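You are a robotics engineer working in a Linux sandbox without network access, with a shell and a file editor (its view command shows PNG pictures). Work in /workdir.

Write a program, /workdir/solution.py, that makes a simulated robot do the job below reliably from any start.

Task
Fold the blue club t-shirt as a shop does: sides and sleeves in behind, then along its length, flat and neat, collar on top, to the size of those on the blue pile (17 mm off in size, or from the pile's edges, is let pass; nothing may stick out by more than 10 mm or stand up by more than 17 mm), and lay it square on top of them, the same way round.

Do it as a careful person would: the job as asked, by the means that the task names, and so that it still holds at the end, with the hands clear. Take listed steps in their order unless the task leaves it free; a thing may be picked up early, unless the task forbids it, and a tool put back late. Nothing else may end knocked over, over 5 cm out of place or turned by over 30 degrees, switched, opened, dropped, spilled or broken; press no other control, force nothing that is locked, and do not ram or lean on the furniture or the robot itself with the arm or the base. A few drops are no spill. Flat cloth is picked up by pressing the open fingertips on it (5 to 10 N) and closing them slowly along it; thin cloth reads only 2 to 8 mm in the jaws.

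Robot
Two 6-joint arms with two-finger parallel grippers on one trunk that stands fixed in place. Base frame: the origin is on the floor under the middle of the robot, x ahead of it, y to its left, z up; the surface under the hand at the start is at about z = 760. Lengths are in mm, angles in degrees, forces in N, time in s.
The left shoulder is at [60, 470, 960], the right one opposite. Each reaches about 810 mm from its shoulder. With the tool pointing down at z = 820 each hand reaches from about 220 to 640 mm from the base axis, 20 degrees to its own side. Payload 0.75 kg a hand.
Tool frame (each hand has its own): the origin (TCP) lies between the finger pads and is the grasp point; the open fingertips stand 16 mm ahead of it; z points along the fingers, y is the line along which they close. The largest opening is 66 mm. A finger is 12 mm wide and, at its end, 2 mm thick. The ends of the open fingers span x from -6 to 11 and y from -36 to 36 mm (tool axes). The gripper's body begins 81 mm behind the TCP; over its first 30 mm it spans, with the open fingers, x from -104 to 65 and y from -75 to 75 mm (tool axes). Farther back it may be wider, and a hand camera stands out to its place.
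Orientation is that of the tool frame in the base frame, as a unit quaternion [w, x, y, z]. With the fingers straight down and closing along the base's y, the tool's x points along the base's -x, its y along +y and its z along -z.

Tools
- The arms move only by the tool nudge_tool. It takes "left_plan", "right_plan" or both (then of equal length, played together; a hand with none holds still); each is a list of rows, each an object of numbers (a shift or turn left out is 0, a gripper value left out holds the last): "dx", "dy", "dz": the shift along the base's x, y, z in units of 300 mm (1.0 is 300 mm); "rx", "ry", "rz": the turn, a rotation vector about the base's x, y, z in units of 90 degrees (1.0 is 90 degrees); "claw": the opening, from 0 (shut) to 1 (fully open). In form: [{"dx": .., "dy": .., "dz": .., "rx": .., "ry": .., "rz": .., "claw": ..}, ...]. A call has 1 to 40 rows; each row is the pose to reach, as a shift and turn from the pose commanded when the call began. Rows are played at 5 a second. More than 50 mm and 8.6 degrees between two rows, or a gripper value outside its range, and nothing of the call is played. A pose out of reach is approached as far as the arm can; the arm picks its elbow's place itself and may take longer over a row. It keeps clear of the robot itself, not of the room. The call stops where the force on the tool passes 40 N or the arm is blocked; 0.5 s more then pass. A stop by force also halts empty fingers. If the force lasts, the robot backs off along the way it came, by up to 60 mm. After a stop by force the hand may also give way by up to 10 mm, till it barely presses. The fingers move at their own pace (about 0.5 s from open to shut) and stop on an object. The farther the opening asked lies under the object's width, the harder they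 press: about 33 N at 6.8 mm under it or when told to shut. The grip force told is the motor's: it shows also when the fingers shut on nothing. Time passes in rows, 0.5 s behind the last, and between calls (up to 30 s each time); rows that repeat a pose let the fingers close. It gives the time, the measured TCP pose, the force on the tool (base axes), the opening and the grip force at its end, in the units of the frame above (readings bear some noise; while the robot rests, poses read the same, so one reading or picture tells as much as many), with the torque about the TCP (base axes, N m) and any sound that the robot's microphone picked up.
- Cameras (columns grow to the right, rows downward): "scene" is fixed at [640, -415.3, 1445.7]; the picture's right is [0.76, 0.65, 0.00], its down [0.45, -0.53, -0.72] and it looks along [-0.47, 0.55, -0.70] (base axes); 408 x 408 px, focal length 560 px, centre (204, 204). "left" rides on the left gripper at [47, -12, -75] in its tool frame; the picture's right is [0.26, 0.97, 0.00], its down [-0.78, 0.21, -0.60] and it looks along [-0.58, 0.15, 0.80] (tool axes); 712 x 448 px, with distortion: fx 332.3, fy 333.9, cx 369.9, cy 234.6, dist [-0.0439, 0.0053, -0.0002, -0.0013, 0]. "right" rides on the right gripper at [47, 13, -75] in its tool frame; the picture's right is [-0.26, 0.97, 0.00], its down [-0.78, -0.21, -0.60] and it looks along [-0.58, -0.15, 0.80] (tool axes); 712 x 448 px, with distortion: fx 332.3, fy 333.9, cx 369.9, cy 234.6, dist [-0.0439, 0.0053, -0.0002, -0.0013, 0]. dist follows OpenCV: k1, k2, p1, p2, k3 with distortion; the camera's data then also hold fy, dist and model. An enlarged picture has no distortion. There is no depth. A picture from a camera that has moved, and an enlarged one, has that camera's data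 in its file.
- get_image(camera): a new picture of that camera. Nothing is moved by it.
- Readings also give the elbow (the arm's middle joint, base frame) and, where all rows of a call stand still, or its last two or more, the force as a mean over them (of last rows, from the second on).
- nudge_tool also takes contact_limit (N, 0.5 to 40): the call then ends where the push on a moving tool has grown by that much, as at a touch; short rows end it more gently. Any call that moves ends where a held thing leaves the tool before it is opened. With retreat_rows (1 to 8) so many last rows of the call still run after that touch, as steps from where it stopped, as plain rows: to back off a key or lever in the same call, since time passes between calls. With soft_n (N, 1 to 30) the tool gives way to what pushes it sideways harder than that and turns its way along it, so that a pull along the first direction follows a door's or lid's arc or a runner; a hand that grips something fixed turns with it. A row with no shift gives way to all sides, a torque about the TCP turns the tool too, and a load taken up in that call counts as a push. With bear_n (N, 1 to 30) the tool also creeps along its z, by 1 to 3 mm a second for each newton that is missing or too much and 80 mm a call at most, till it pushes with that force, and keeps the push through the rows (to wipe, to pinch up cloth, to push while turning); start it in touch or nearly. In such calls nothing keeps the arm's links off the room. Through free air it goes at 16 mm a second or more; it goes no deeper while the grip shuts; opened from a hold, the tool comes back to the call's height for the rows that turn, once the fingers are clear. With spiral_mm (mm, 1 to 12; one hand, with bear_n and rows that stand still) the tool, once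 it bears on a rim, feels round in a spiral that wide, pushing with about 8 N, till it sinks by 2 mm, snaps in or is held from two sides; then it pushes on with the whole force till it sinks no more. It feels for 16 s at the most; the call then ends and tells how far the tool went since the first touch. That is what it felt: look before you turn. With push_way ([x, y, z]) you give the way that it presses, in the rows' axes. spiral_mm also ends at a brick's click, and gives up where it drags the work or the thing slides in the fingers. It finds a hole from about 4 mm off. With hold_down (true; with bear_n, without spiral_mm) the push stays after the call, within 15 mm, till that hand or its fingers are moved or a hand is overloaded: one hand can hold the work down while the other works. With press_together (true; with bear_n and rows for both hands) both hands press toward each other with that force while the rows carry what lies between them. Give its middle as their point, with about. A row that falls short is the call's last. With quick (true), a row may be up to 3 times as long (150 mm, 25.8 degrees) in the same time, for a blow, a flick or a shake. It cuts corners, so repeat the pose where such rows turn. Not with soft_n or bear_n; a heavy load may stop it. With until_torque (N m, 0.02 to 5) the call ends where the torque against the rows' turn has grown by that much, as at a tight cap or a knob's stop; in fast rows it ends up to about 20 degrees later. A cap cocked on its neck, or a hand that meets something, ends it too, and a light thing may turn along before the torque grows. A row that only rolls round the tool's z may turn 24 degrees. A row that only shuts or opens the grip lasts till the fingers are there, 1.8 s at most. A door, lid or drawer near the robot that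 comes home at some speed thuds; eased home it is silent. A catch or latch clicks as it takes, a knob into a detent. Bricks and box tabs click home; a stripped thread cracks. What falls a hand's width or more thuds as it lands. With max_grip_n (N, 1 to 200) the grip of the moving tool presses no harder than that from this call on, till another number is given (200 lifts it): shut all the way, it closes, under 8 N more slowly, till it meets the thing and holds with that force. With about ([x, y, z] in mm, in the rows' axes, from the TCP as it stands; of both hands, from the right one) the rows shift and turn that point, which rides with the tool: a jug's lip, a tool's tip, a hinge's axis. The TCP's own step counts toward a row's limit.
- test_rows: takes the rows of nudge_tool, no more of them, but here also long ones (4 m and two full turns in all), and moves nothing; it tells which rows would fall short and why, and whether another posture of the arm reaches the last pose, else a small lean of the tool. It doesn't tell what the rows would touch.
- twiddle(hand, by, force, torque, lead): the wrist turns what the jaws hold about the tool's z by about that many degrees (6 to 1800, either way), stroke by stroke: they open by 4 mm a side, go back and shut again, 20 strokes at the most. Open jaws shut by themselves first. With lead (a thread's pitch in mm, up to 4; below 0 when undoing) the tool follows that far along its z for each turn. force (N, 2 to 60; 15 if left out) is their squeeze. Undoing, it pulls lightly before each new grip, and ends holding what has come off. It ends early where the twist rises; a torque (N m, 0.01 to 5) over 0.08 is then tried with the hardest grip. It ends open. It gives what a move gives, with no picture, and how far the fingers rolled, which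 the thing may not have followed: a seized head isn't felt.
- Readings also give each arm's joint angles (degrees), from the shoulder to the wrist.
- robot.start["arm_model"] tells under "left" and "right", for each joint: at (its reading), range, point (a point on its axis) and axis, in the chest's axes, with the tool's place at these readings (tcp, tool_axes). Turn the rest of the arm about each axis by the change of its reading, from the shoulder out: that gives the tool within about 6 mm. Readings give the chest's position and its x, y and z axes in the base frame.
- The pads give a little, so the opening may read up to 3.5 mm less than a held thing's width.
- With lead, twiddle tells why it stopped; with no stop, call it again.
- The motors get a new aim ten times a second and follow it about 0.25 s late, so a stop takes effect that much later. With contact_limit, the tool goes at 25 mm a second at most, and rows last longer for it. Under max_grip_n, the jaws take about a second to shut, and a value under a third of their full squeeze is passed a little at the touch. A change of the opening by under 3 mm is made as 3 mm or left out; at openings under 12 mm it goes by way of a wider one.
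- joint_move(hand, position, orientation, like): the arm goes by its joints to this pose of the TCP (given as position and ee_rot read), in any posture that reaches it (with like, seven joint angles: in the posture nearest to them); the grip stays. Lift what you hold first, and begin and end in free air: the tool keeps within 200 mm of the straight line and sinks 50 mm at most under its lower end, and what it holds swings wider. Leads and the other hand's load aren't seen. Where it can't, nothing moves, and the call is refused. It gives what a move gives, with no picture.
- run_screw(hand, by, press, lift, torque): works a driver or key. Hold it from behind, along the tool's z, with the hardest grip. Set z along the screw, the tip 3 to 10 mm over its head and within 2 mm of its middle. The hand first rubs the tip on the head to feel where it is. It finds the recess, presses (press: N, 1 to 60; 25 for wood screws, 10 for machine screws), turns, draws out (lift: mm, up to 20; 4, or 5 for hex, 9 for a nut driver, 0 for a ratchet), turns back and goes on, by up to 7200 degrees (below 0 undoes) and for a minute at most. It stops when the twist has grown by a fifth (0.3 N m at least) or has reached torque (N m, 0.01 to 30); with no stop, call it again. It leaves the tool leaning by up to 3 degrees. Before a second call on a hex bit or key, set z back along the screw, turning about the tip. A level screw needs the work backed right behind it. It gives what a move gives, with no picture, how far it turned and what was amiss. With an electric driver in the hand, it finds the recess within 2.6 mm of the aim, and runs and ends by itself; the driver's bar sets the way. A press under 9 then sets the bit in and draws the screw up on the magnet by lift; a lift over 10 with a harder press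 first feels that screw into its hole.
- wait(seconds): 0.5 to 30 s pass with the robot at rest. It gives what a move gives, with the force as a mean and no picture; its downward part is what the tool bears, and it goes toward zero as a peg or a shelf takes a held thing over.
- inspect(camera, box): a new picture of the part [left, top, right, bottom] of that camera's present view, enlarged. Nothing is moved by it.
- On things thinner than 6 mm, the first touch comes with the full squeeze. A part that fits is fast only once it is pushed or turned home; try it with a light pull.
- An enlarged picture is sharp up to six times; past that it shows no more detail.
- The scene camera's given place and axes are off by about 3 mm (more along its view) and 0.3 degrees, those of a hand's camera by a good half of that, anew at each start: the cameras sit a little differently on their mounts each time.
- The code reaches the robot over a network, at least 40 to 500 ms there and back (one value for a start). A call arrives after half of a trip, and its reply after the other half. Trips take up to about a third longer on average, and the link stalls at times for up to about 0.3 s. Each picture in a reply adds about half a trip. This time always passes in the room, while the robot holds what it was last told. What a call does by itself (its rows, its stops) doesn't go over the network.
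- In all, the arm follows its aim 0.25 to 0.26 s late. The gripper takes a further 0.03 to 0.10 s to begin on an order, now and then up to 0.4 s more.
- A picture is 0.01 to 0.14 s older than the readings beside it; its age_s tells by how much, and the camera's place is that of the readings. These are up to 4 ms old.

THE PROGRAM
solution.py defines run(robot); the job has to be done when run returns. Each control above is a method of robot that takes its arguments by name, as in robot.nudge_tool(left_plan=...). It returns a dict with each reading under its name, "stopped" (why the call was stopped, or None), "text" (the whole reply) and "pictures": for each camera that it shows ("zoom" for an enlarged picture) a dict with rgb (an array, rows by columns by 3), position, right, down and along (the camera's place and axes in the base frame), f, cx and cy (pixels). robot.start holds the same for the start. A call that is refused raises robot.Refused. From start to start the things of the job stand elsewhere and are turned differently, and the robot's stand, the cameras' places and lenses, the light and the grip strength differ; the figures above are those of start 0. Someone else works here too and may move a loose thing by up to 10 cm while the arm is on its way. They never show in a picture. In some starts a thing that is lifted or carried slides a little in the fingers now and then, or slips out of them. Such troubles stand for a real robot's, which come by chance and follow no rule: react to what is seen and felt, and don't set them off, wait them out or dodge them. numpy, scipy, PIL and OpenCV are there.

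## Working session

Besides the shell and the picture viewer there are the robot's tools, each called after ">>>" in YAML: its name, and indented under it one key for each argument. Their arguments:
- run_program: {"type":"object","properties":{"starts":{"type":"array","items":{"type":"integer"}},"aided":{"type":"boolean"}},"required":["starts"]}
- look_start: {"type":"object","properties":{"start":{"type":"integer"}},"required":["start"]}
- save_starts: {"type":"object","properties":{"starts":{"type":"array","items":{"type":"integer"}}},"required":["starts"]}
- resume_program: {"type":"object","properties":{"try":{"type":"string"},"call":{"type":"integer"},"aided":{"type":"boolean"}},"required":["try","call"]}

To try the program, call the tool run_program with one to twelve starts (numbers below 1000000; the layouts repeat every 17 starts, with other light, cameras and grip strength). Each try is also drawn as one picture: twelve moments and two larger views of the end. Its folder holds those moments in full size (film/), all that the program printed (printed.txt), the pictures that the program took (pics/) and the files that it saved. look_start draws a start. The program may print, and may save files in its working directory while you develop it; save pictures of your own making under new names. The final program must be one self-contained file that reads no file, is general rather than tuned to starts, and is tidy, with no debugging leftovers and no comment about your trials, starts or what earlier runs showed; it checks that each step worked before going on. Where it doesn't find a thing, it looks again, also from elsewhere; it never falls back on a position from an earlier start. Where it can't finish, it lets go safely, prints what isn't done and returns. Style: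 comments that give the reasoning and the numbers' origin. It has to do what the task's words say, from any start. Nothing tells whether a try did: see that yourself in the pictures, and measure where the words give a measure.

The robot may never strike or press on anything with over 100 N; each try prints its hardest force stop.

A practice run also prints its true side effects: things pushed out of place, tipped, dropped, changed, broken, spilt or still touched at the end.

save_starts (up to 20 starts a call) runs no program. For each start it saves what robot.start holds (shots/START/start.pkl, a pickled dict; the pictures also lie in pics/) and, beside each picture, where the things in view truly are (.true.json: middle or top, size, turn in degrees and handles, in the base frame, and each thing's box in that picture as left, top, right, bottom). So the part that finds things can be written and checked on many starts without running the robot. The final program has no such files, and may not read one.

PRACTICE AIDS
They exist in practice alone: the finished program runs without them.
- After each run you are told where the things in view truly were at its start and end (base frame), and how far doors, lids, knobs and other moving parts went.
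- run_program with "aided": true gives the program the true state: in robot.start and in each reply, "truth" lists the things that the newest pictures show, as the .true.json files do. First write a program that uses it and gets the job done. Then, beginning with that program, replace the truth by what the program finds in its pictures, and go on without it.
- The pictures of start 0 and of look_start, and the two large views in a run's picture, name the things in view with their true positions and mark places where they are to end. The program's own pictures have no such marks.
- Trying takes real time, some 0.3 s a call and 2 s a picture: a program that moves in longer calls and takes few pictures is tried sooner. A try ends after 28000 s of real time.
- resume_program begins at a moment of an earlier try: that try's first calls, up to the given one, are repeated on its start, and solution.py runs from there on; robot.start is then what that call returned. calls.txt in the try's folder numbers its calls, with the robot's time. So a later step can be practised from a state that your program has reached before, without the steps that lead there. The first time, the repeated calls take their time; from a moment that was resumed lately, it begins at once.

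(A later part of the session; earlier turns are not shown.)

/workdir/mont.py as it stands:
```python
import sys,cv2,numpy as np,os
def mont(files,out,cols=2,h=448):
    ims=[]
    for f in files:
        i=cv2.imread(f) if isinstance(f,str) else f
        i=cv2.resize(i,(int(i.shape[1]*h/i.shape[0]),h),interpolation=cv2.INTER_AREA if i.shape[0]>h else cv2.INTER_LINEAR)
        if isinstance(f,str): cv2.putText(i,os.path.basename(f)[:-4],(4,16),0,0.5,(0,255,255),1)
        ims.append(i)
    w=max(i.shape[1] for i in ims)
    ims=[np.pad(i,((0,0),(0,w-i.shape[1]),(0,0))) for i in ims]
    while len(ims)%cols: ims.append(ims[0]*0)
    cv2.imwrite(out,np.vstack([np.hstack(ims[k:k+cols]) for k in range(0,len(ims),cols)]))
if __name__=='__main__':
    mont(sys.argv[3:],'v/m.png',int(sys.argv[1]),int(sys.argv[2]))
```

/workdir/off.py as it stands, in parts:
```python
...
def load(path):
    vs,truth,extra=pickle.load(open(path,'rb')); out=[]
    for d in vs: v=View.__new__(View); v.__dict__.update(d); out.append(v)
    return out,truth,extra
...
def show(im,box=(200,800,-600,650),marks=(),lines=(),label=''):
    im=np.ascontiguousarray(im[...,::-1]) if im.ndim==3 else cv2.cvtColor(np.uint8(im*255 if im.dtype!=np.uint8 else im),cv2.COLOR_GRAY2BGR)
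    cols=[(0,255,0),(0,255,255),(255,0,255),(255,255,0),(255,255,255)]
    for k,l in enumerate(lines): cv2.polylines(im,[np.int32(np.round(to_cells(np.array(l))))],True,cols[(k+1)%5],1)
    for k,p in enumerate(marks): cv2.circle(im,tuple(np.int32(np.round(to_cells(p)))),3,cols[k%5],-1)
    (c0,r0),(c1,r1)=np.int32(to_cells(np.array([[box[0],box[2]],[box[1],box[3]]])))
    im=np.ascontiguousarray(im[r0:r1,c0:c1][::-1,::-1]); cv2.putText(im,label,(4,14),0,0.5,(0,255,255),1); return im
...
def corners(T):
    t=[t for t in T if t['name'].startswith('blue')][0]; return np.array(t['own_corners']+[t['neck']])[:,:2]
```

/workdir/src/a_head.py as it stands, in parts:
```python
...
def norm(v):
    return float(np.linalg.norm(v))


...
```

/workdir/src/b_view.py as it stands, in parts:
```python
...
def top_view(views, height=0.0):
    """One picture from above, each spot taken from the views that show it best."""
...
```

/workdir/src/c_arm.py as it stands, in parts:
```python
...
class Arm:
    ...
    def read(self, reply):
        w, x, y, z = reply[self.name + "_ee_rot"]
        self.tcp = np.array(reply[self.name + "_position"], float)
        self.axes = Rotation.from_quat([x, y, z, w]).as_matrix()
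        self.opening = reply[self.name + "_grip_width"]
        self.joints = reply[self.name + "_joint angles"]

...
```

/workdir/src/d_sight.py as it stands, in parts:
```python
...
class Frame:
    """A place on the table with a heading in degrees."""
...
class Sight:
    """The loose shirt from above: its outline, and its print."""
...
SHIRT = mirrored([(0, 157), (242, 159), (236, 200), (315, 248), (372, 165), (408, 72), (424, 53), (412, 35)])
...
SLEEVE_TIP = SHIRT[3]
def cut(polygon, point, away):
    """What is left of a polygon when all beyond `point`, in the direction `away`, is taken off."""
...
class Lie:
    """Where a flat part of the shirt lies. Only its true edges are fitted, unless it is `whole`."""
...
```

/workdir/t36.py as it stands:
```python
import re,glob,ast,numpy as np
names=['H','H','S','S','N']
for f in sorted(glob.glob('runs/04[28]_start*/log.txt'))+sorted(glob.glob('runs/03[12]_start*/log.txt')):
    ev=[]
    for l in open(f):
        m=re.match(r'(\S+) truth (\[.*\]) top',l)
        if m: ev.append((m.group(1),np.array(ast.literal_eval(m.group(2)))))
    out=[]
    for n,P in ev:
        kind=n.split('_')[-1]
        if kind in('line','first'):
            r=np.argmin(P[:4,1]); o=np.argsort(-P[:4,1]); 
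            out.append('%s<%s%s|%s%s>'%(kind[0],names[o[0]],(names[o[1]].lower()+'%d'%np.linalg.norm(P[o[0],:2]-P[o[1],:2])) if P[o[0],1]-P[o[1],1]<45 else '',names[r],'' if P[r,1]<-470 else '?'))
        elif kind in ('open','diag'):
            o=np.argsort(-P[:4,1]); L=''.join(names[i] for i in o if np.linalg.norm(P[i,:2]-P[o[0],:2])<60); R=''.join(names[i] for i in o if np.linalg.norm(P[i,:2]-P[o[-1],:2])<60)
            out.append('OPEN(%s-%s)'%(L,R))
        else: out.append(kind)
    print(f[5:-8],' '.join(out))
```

View /workdir/v/m.png

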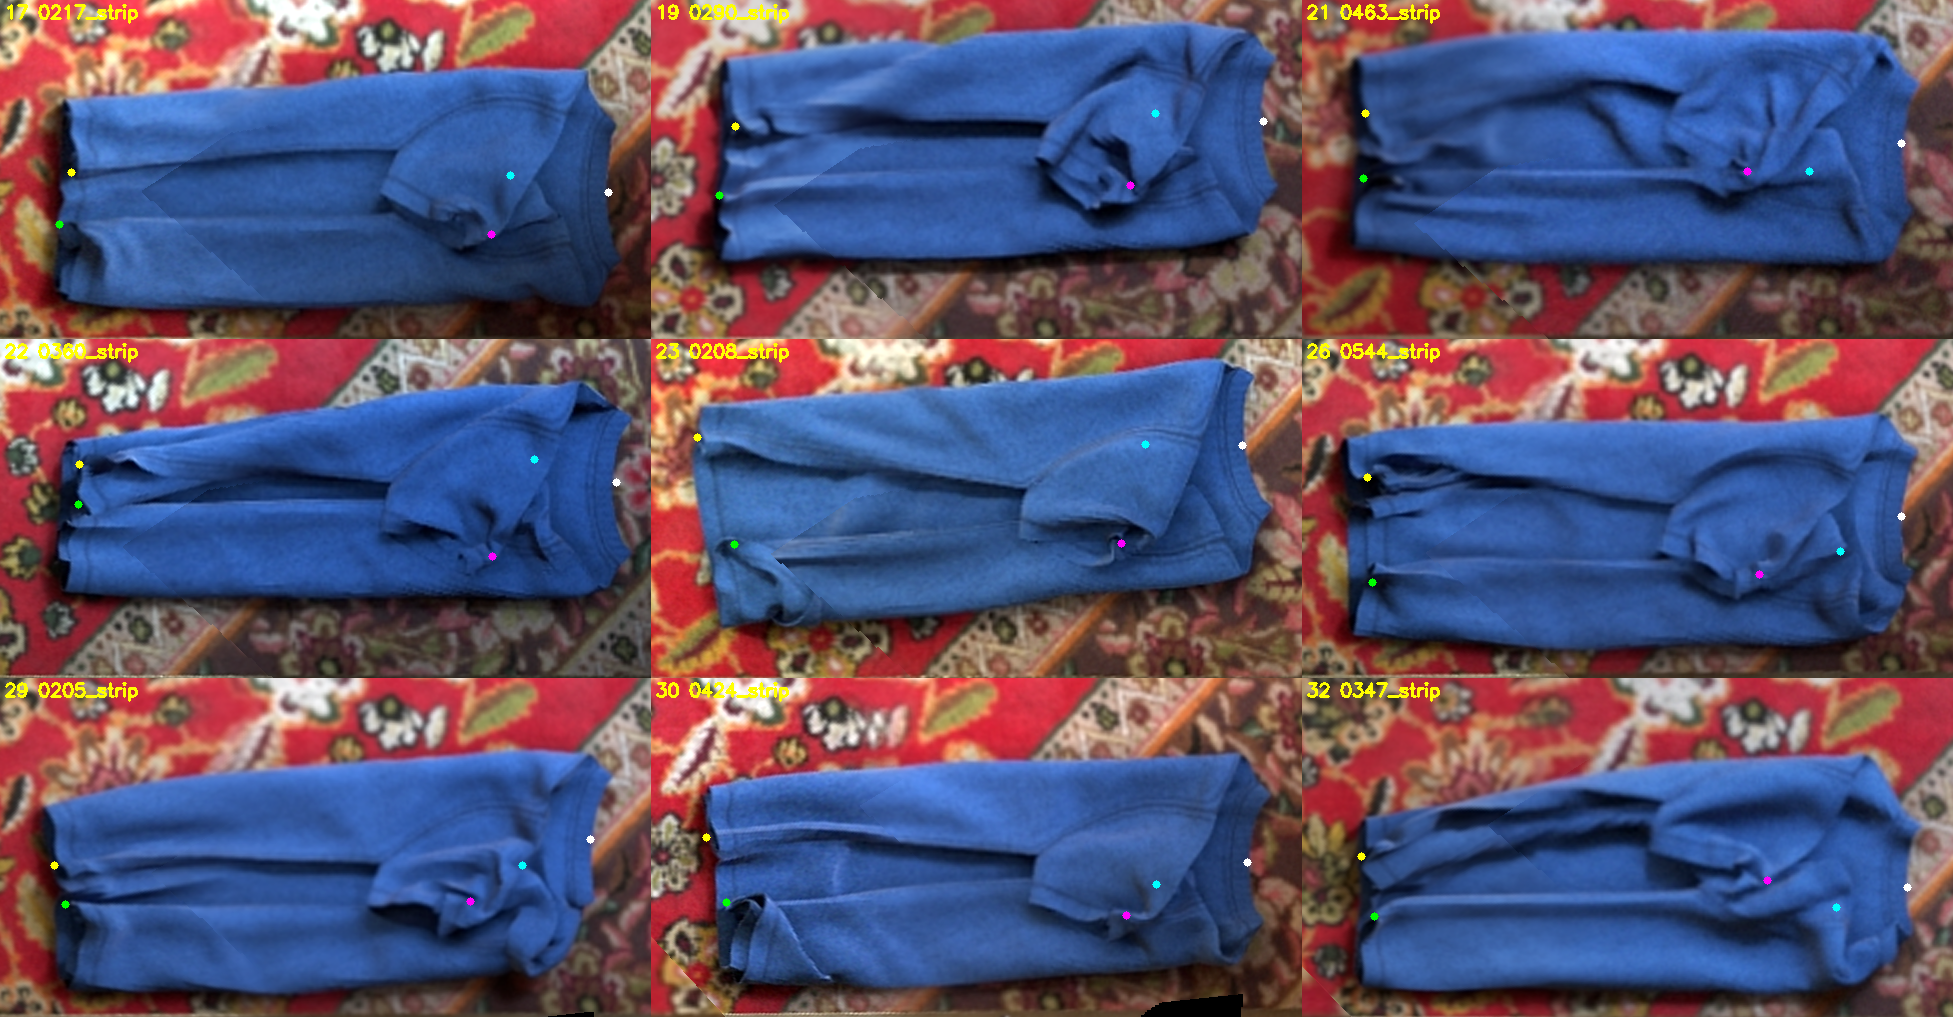

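```bash
cd /workdir && cat > t42.py <<'E'
exec(open('off.py').read())
import builtins
from multiprocessing import Pool
def one(f):
    global print
    print=lambda *a,**k:None
    V,T,x=load(f)
    if not T: return None
    try: C=corners(T)
    except Exception: return None
    s=Sight(V,Frame(*x['pile']))
    part = np.vstack([SHIRT[1:11], [(380, -60), (330, 10), (260, 110)]])
    out=[]
    for name,P in (('A+',part),('A-',part*(1,-1)),('B',cut(SHIRT,(0,-60),(0,-1))),('C',cut(SHIRT,(0,20),(0,-1)))):
        l=Lie(s,P); sd=-1 if name=='A-' else 1
        tip=l.frame(SLEEVE_TIP*(1,sd)); e=min(norm(tip-C[2]),norm(tip-C[3])); en=norm(l.frame((412,0))-C[4])
        out.append((name,l.misfit,l.frame.angle,e,en,l.front,l.frame))
    im,_=top_view(V,6)
    lines=[out[2][6](cut(SHIRT,(0,-60),(0,-1)))]
    pic=show(im,(x['edge']-40,x['edge']+480,-620,160),C,lines,f[5:-6].replace('_start',' ')+' '+' '.join('%s%.1f'%o[:2] for o in out))
    return f,[o[:6] for o in out],pic
F=sorted(glob.glob('runs/048_start*/*_open.views')+glob.glob('runs/048_start*/*_turn.views')+glob.glob('runs/042_start*/*open*.views')+glob.glob('runs/042_start*/*turn*.views'))
print(len(F))
R=[r for r in Pool(2).map(one,F) if r]
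pickle.dump(R,open('v/t42.pkl','wb'))
E
time python3 t42.py && python3 - <<'E'
import pickle,numpy as np,cv2
R=pickle.load(open('/workdir/v/t42.pkl','rb'))
w=lambda a:(a+180)%360-180
pics=[]
for f,o,pic in R:
    A=min(o[:2],key=lambda k:k[1]); ok=A[1]<3.8 and A[0]=='A+' and abs(w(A[2]+90))<75
    if ok or 'turn' in f and 0: continue
    print(f[5:-6],' | '.join('%s %.1f a%d e%d n%d %s'%(k[0],k[1],w(k[2]),k[3],k[4],'F' if k[5] else 'b') for k in o))
    pics.append(pic)
print(len(R),len(pics))
pics+=[pics[0]*0]*(-len(pics)%6)
rows=[np.hstack(pics[i:i+6]) for i in range(0,len(pics),6)]
for k in range(0,len(rows),5): cv2.imwrite('/workdir/v/m%d.png'%(k//5),cv2.resize(np.vstack(rows[k:k+5]),None,fx=0.65,fy=0.65,interpolation=cv2.INTER_AREA))
E
```

```text
106
042_start0/b1_turn A+ 4.4 a-93 e4 n19 b | A- 5.6 a-59 e129 n176 b | B 2.9 a-87 e9 n11 b | C 2.0 a-87 e10 n10 b
042_start10/b0_open A+ 7.2 a-40 e70 n149 b | A- 4.1 a165 e8 n2 b | B 9.7 a-136 e43 n218 b | C 9.3 a64 e140 n355 b
042_start10/b1_open A+ 6.7 a174 e183 n215 b | A- 6.7 a56 e290 n234 b | B 9.3 a-136 e32 n311 b | C 10.2 a83 e78 n260 b
042_start15/b0_open A+ 6.0 a-26 e307 n204 b | A- 6.1 a23 e300 n214 b | B 9.3 a67 e93 n213 b | C 7.5 a-30 e317 n193 b
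042_start15/b2_turn A+ 5.3 a-102 e40 n24 b | A- 5.3 a-85 e72 n66 b | B 5.7 a-83 e40 n35 b | C 4.6 a-86 e27 n26 b
042_start15/b3_open A+ 3.1 a37 e8 n1 F | A- 1.9 a36 e11 n2 F | B 11.4 a-78 e101 n317 b | C 8.7 a84 e97 n132 F
042_start15/b4_open A+ 5.6 a-27 e316 n213 b | A- 6.1 a24 e309 n220 b | B 8.4 a-31 e324 n205 b | C 7.2 a-31 e323 n204 b
042_start2/b0_open A+ 6.1 a-30 e342 n334 b | A- 5.2 a21 e320 n325 b | B 8.5 a-33 e350 n325 b | C 7.3 a-34 e350 n324 b
042_start3/b0_open A+ 5.7 a-37 e50 n138 b | A- 6.4 a-7 e117 n211 b | B 9.7 a-115 e155 n179 b | C 10.6 a75 e197 n290 F
042_start3/b2_open A+ 7.9 a-33 e63 n67 b | A- 7.0 a-159 e60 n64 b | B 9.5 a-134 e51 n299 b | C 9.7 a86 e164 n310 b
042_start3/b3_open A+ 8.2 a176 e160 n204 b | A- 7.0 a57 e305 n219 b | B 8.0 a-135 e46 n324 b | C 9.2 a85 e149 n218 b
042_start4/b0_open A+ 5.9 a-26 e124 n103 b | A- 6.2 a13 e114 n123 b | B 10.6 a-28 e133 n110 b | C 10.1 a73 e85 n217 b
042_start6/b0_open A+ 5.8 a-23 e272 n168 b | A- 6.8 a-70 e122 n180 b | B 9.1 a68 e72 n219 b | C 8.2 a69 e73 n219 b
048_start17/0593_open A+ 7.0 a-178 e40 n308 b | A- 6.2 a77 e160 n422 F | B 10.0 a82 e327 n469 b | C 8.7 a-87 e12 n59 b
048_start19/0112_open A+ 6.7 a-27 e70 n77 b | A- 7.3 a14 e153 n164 b | B 11.8 a-56 e222 n291 b | C 9.8 a87 e119 n302 b
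048_start19/0658_open A+ 5.2 a28 e14 n109 b | A- 2.5 a49 e7 n5 b | B 10.7 a-91 e11 n333 b | C 8.9 a85 e155 n59 b
048_start20/0113_open A+ 5.6 a-114 e325 n142 b | A- 5.8 a28 e307 n197 b | B 9.6 a66 e108 n199 b | C 8.7 a65 e108 n198 b
048_start20/0332_turn A+ 5.6 a-93 e26 n26 b | A- 7.1 a-60 e66 n168 b | B 4.0 a-93 e33 n18 b | C 4.0 a-93 e32 n21 b
048_start20/0427_open A+ 5.5 a23 e18 n166 b | A- 4.2 a57 e9 n26 b | B 12.0 a-81 e57 n367 b | C 8.6 a87 e122 n100 b
048_start20/0571_turn A+ 5.5 a-88 e8 n22 F | A- 5.1 a-67 e73 n87 F | B 9.0 a-79 e13 n39 F | C 9.7 a-112 e139 n161 F
048_start21/0121_open A+ 4.0 a-14 e8 n3 b | A- 6.4 a0 e87 n92 b | B 10.1 a-79 e324 n194 b | C 8.9 a79 e176 n264 b
048_start22/0126_open A+ 6.5 a-29 e312 n198 b | A- 5.7 a24 e306 n208 b | B 9.2 a65 e92 n213 b | C 7.4 a-31 e317 n193 b
048_start24/0127_open A+ 8.1 a-167 e244 n234 b | A- 6.9 a59 e298 n242 b | B 8.2 a-134 e63 n314 b | C 8.3 a-133 e67 n313 b
048_start24/0229_open A+ 6.7 a19 e15 n99 b | A- 5.7 a69 e300 n211 b | B 7.3 a-137 e39 n303 b | C 7.1 a-137 e38 n303 b
048_start24/0377_turn A+ 5.4 a-106 e40 n28 b | A- 6.3 a-72 e80 n165 b | B 7.0 a-90 e28 n45 b | C 6.7 a-91 e20 n35 b
048_start24/0555_open A+ 6.3 a20 e43 n217 b | A- 5.5 a55 e29 n22 b | B 8.8 a-67 e28 n358 b | C 7.4 a-69 e21 n360 b
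048_start26/0105_open A+ 7.1 a178 e193 n240 b | A- 6.5 a167 e137 n155 b | B 9.1 a-140 e32 n335 b | C 9.2 a-136 e51 n331 b
048_start26/0243_turn A+ 4.2 a-97 e18 n4 F | A- 4.6 a-72 e65 n118 F | B 5.9 a-93 e19 n28 F | C 5.6 a-93 e19 n28 F
048_start26/0367_open A+ 3.6 a38 e6 n4 b | A- 1.7 a37 e11 n7 b | B 11.5 a-79 e86 n330 b | C 8.8 a83 e107 n112 b
048_start29/0177_turn A+ 3.9 a-87 e21 n10 b | A- 5.9 a-57 e99 n169 b | B 3.9 a-85 e19 n7 b | C 3.4 a-84 e21 n8 b
048_start29/0472_open A+ 6.6 a154 e114 n149 b | A- 4.9 a83 e203 n311 F | B 6.5 a-128 e29 n112 F | C 5.2 a-130 e22 n113 F
048_start30/0108_open A+ 5.7 a-30 e327 n230 b | A- 6.3 a21 e327 n250 b | B 8.0 a-31 e331 n230 b | C 6.8 a-31 e330 n229 b
048_start30/0184_turn A+ 5.7 a-108 e24 n30 b | A- 8.1 a-82 e31 n123 b | B 5.9 a-87 e27 n71 b | C 5.1 a-89 e19 n67 b
048_start30/0278_open A+ 3.4 a37 e1 n5 F | A- 1.7 a37 e8 n5 F | B 11.5 a-83 e73 n335 b | C 8.8 a82 e91 n124 F
048_start32/0128_open A+ 7.4 a173 e179 n215 b | A- 6.5 a54 e296 n237 b | B 9.0 a-137 e43 n315 b | C 8.1 a-134 e57 n313 b
048_start33/0123_open A+ 5.5 a-28 e321 n211 b | A- 6.2 a-74 e112 n215 b | B 9.5 a68 e101 n216 b | C 6.9 a-30 e325 n208 b
106 36
real	4m54.494s
user	9m4.109s
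sys	0m9.702s
```

View /workdir/v/m0.png

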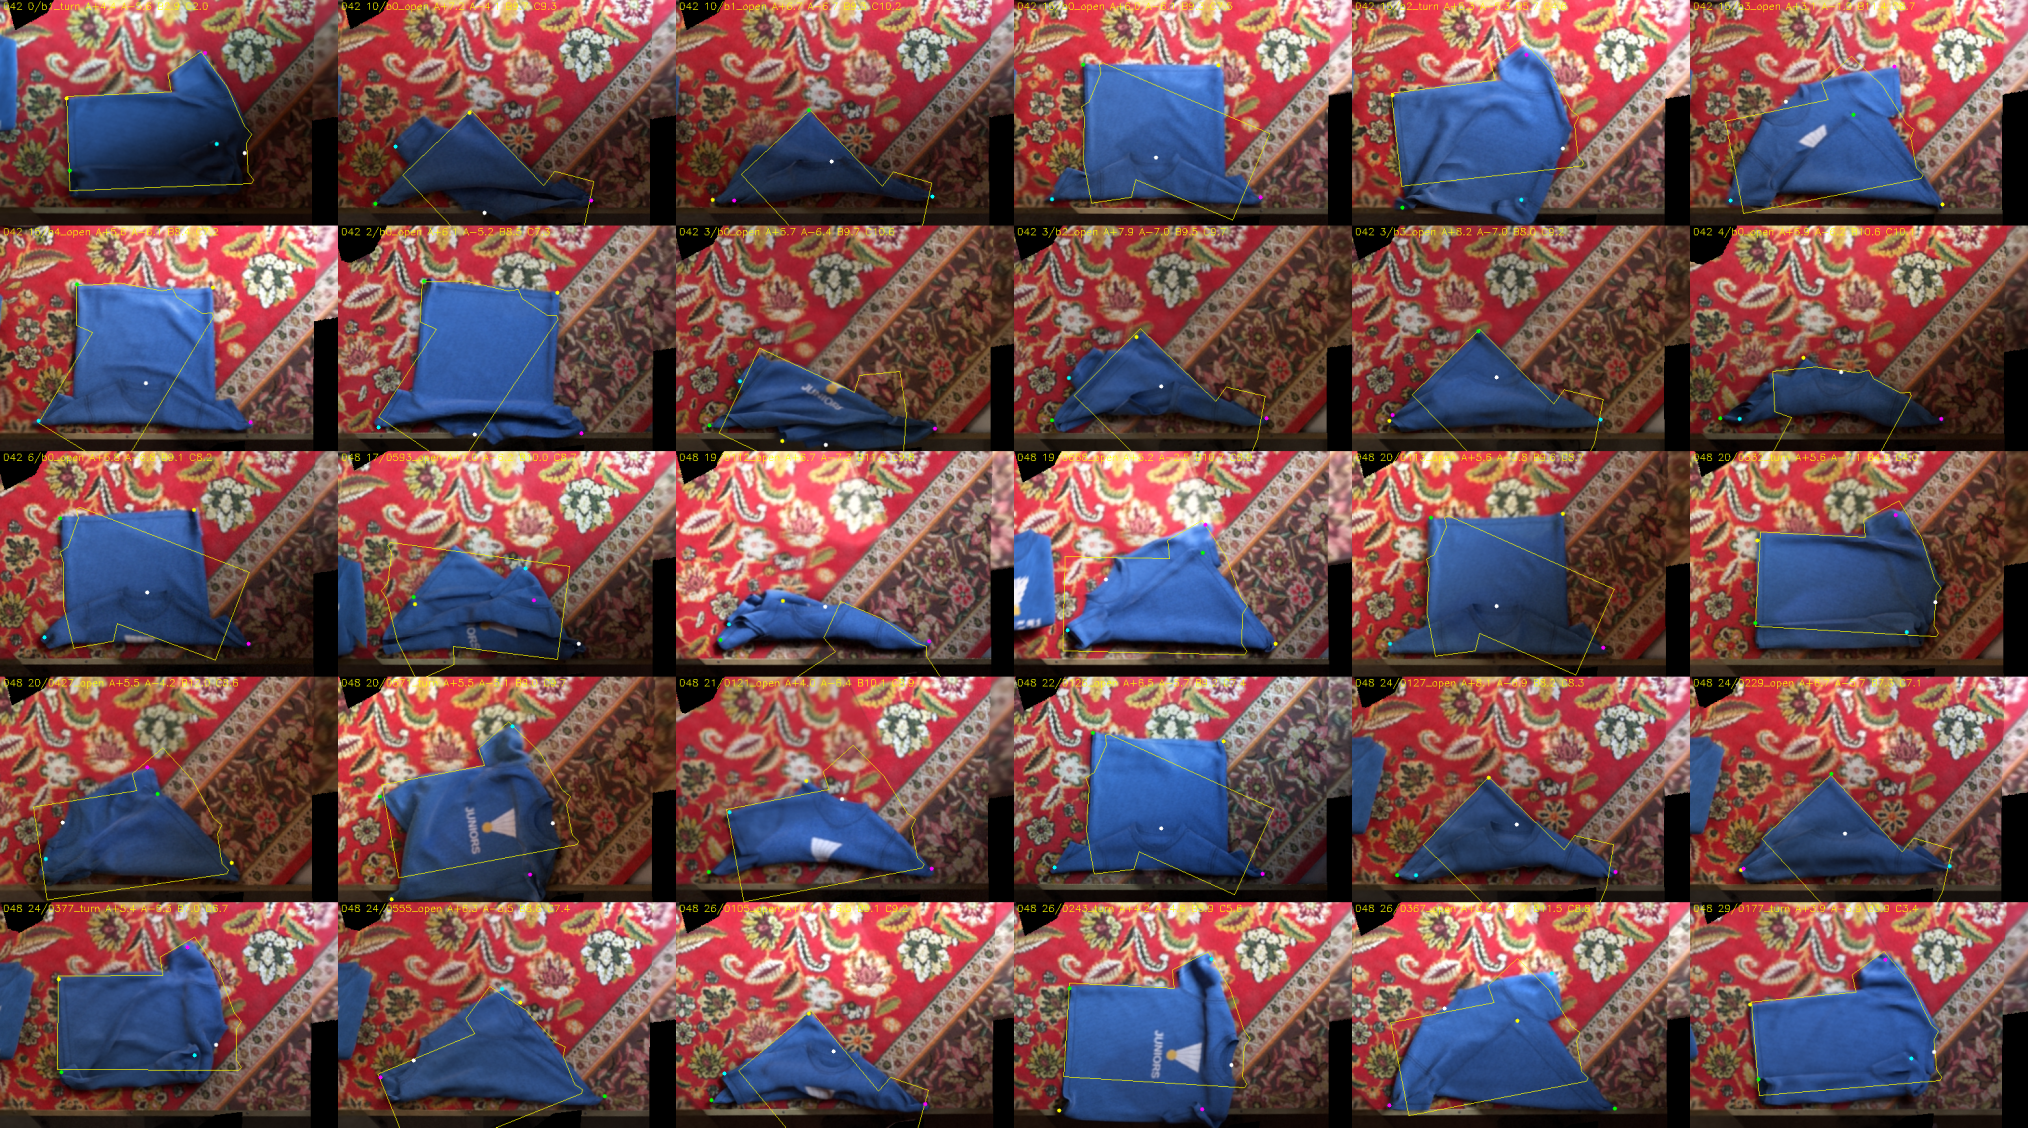

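```bash
cd /workdir && python3 t36.py | grep '^04' | cut -c1-260
```

```text
042_start0 f<S|H?> l<H|S> OPEN(H-S) turn strip packet ready
042_start1 f<Sh38|S> l<H|S> OPEN(H-S) turn strip packet ready
042_start10 f<Sh28|S> l<Hs43|S> OPEN(H-S) f<S|H> l<Hs38|S> OPEN(HS-S) f<S|H> l<H|S> OPEN(H-S) turn strip packet ready
042_start11 f<Sh37|S> l<H|S> OPEN(H-S) turn turn turn strip packet ready
042_start13 f<S|S?> l<Hs129|S> OPEN(H-S) turn strip packet ready
042_start14 f<S|S?> l<Hs103|S> OPEN(H-S) turn strip packet ready
042_start15 f<Sh26|S> l<Hs194|S> OPEN(S-S) OPEN(H-S) turn f<H|S> l<S|H> OPEN(S-H) l<Hs55|S> OPEN(S-S) OPEN(H-S) trouble
042_start2 f<Sh57|H?> l<Hs77|S> OPEN(S-S) OPEN(H-S) turn turn turn turn turn turn trouble
042_start3 f<S|S?> l<Hs75|S> OPEN(H-S) f<Sh158|S?> l<Hs73|S> trouble f<S|S?> l<Hs55|S> OPEN(H-S) f<S|H> l<Hs25|S> OPEN(HS-S) trouble
042_start4 f<S|H?> l<Hs41|S> OPEN(HS-S) f<S|H> l<Hs97|S> OPEN(H-S) turn turn strip packet ready trouble
042_start6 f<S|H?> l<Sh16|S> OPEN(S-S) OPEN(H-S) turn undone turn turn strip packet ready
042_start8 f<S|S> l<H|S> OPEN(H-S) turn strip packet ready
048_start17 l<S|S?> l<Hs160|S> OPEN(H-S) turn strip packet ready onpile trouble onpile trouble off l<Ss38|H?> l<Hh41|S?> OPEN(HH-S)
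048_start19 l<S|S?> l<Hs56|S> OPEN(HS-S) l<S|S?> l<H|S> OPEN(H-S) turn strip packet ready onpile trouble onpile trouble off l<Hs79|S?> l<S|H> OPEN(S-H)
048_start20 l<Sh4|S> l<S|S> OPEN(S-S) OPEN(H-S) turn turn turn l<H|S> l<S|H?> OPEN(S-H) l<Sh57|S> l<Hs57|S> OPEN(H-S) turn
048_start21 l<S|H?> l<Hs34|S> OPEN(H-S) l<S|H> l<Sh104|S> OPEN(H-S) turn turn turn turn strip packet ready onpile trouble onpile
048_start22 l<S|S?> l<Sh28|S> OPEN(S-S) OPEN(H-S) turn turn turn strip packet ready onpile trouble onpile
048_start23 l<Sh40|S> l<Hs75|S> OPEN(H-S) turn strip packet ready onpile
048_start24 l<S|S?> l<Hs36|S> OPEN(HS-S) l<S|H> l<Hs10|S> OPEN(HS-S) l<S|H> l<Hs49|S> OPEN(H-S) turn l<Hh58|S> trouble l<H|S?> l<S|H> OPEN(S-H) l<Hs134|S> l<Hs46|S> OPEN(H-S)
048_start26 l<S|H?> l<Hs50|S> OPEN(H-S) l<S|H> l<Hs95|S> OPEN(H-S) turn l<H|S?> l<S|H> OPEN(S-H) l<Hs188|S> OPEN(H-S) turn turn strip packet ready onpile trouble onpile
048_start29 l<S|S?> l<Hs121|S> OPEN(H-S) turn strip trouble trouble l<Ss104|H> l<H|S?> OPEN(H-S) l<S|H> l<H|S> OPEN(H-S)
048_start30 l<S|H?> l<Sh65|S> OPEN(S-S) OPEN(H-S) turn l<H|S> l<S|H> OPEN(S-H) l<H|S> OPEN(H-S) turn strip packet ready onpile trouble onpile
048_start32 l<Sh34|S> l<Hs26|S> OPEN(HS-S) l<S|H> l<Hs139|S> OPEN(H-S) turn turn strip packet ready trouble trouble l<S|H?> l<H|S> OPEN(H-S)
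048_start33 l<S|S?> l<Sh62|S> OPEN(S-S) OPEN(H-S) turn turn turn turn turn turn trouble l<H|S> OPEN(H-S) turn
```

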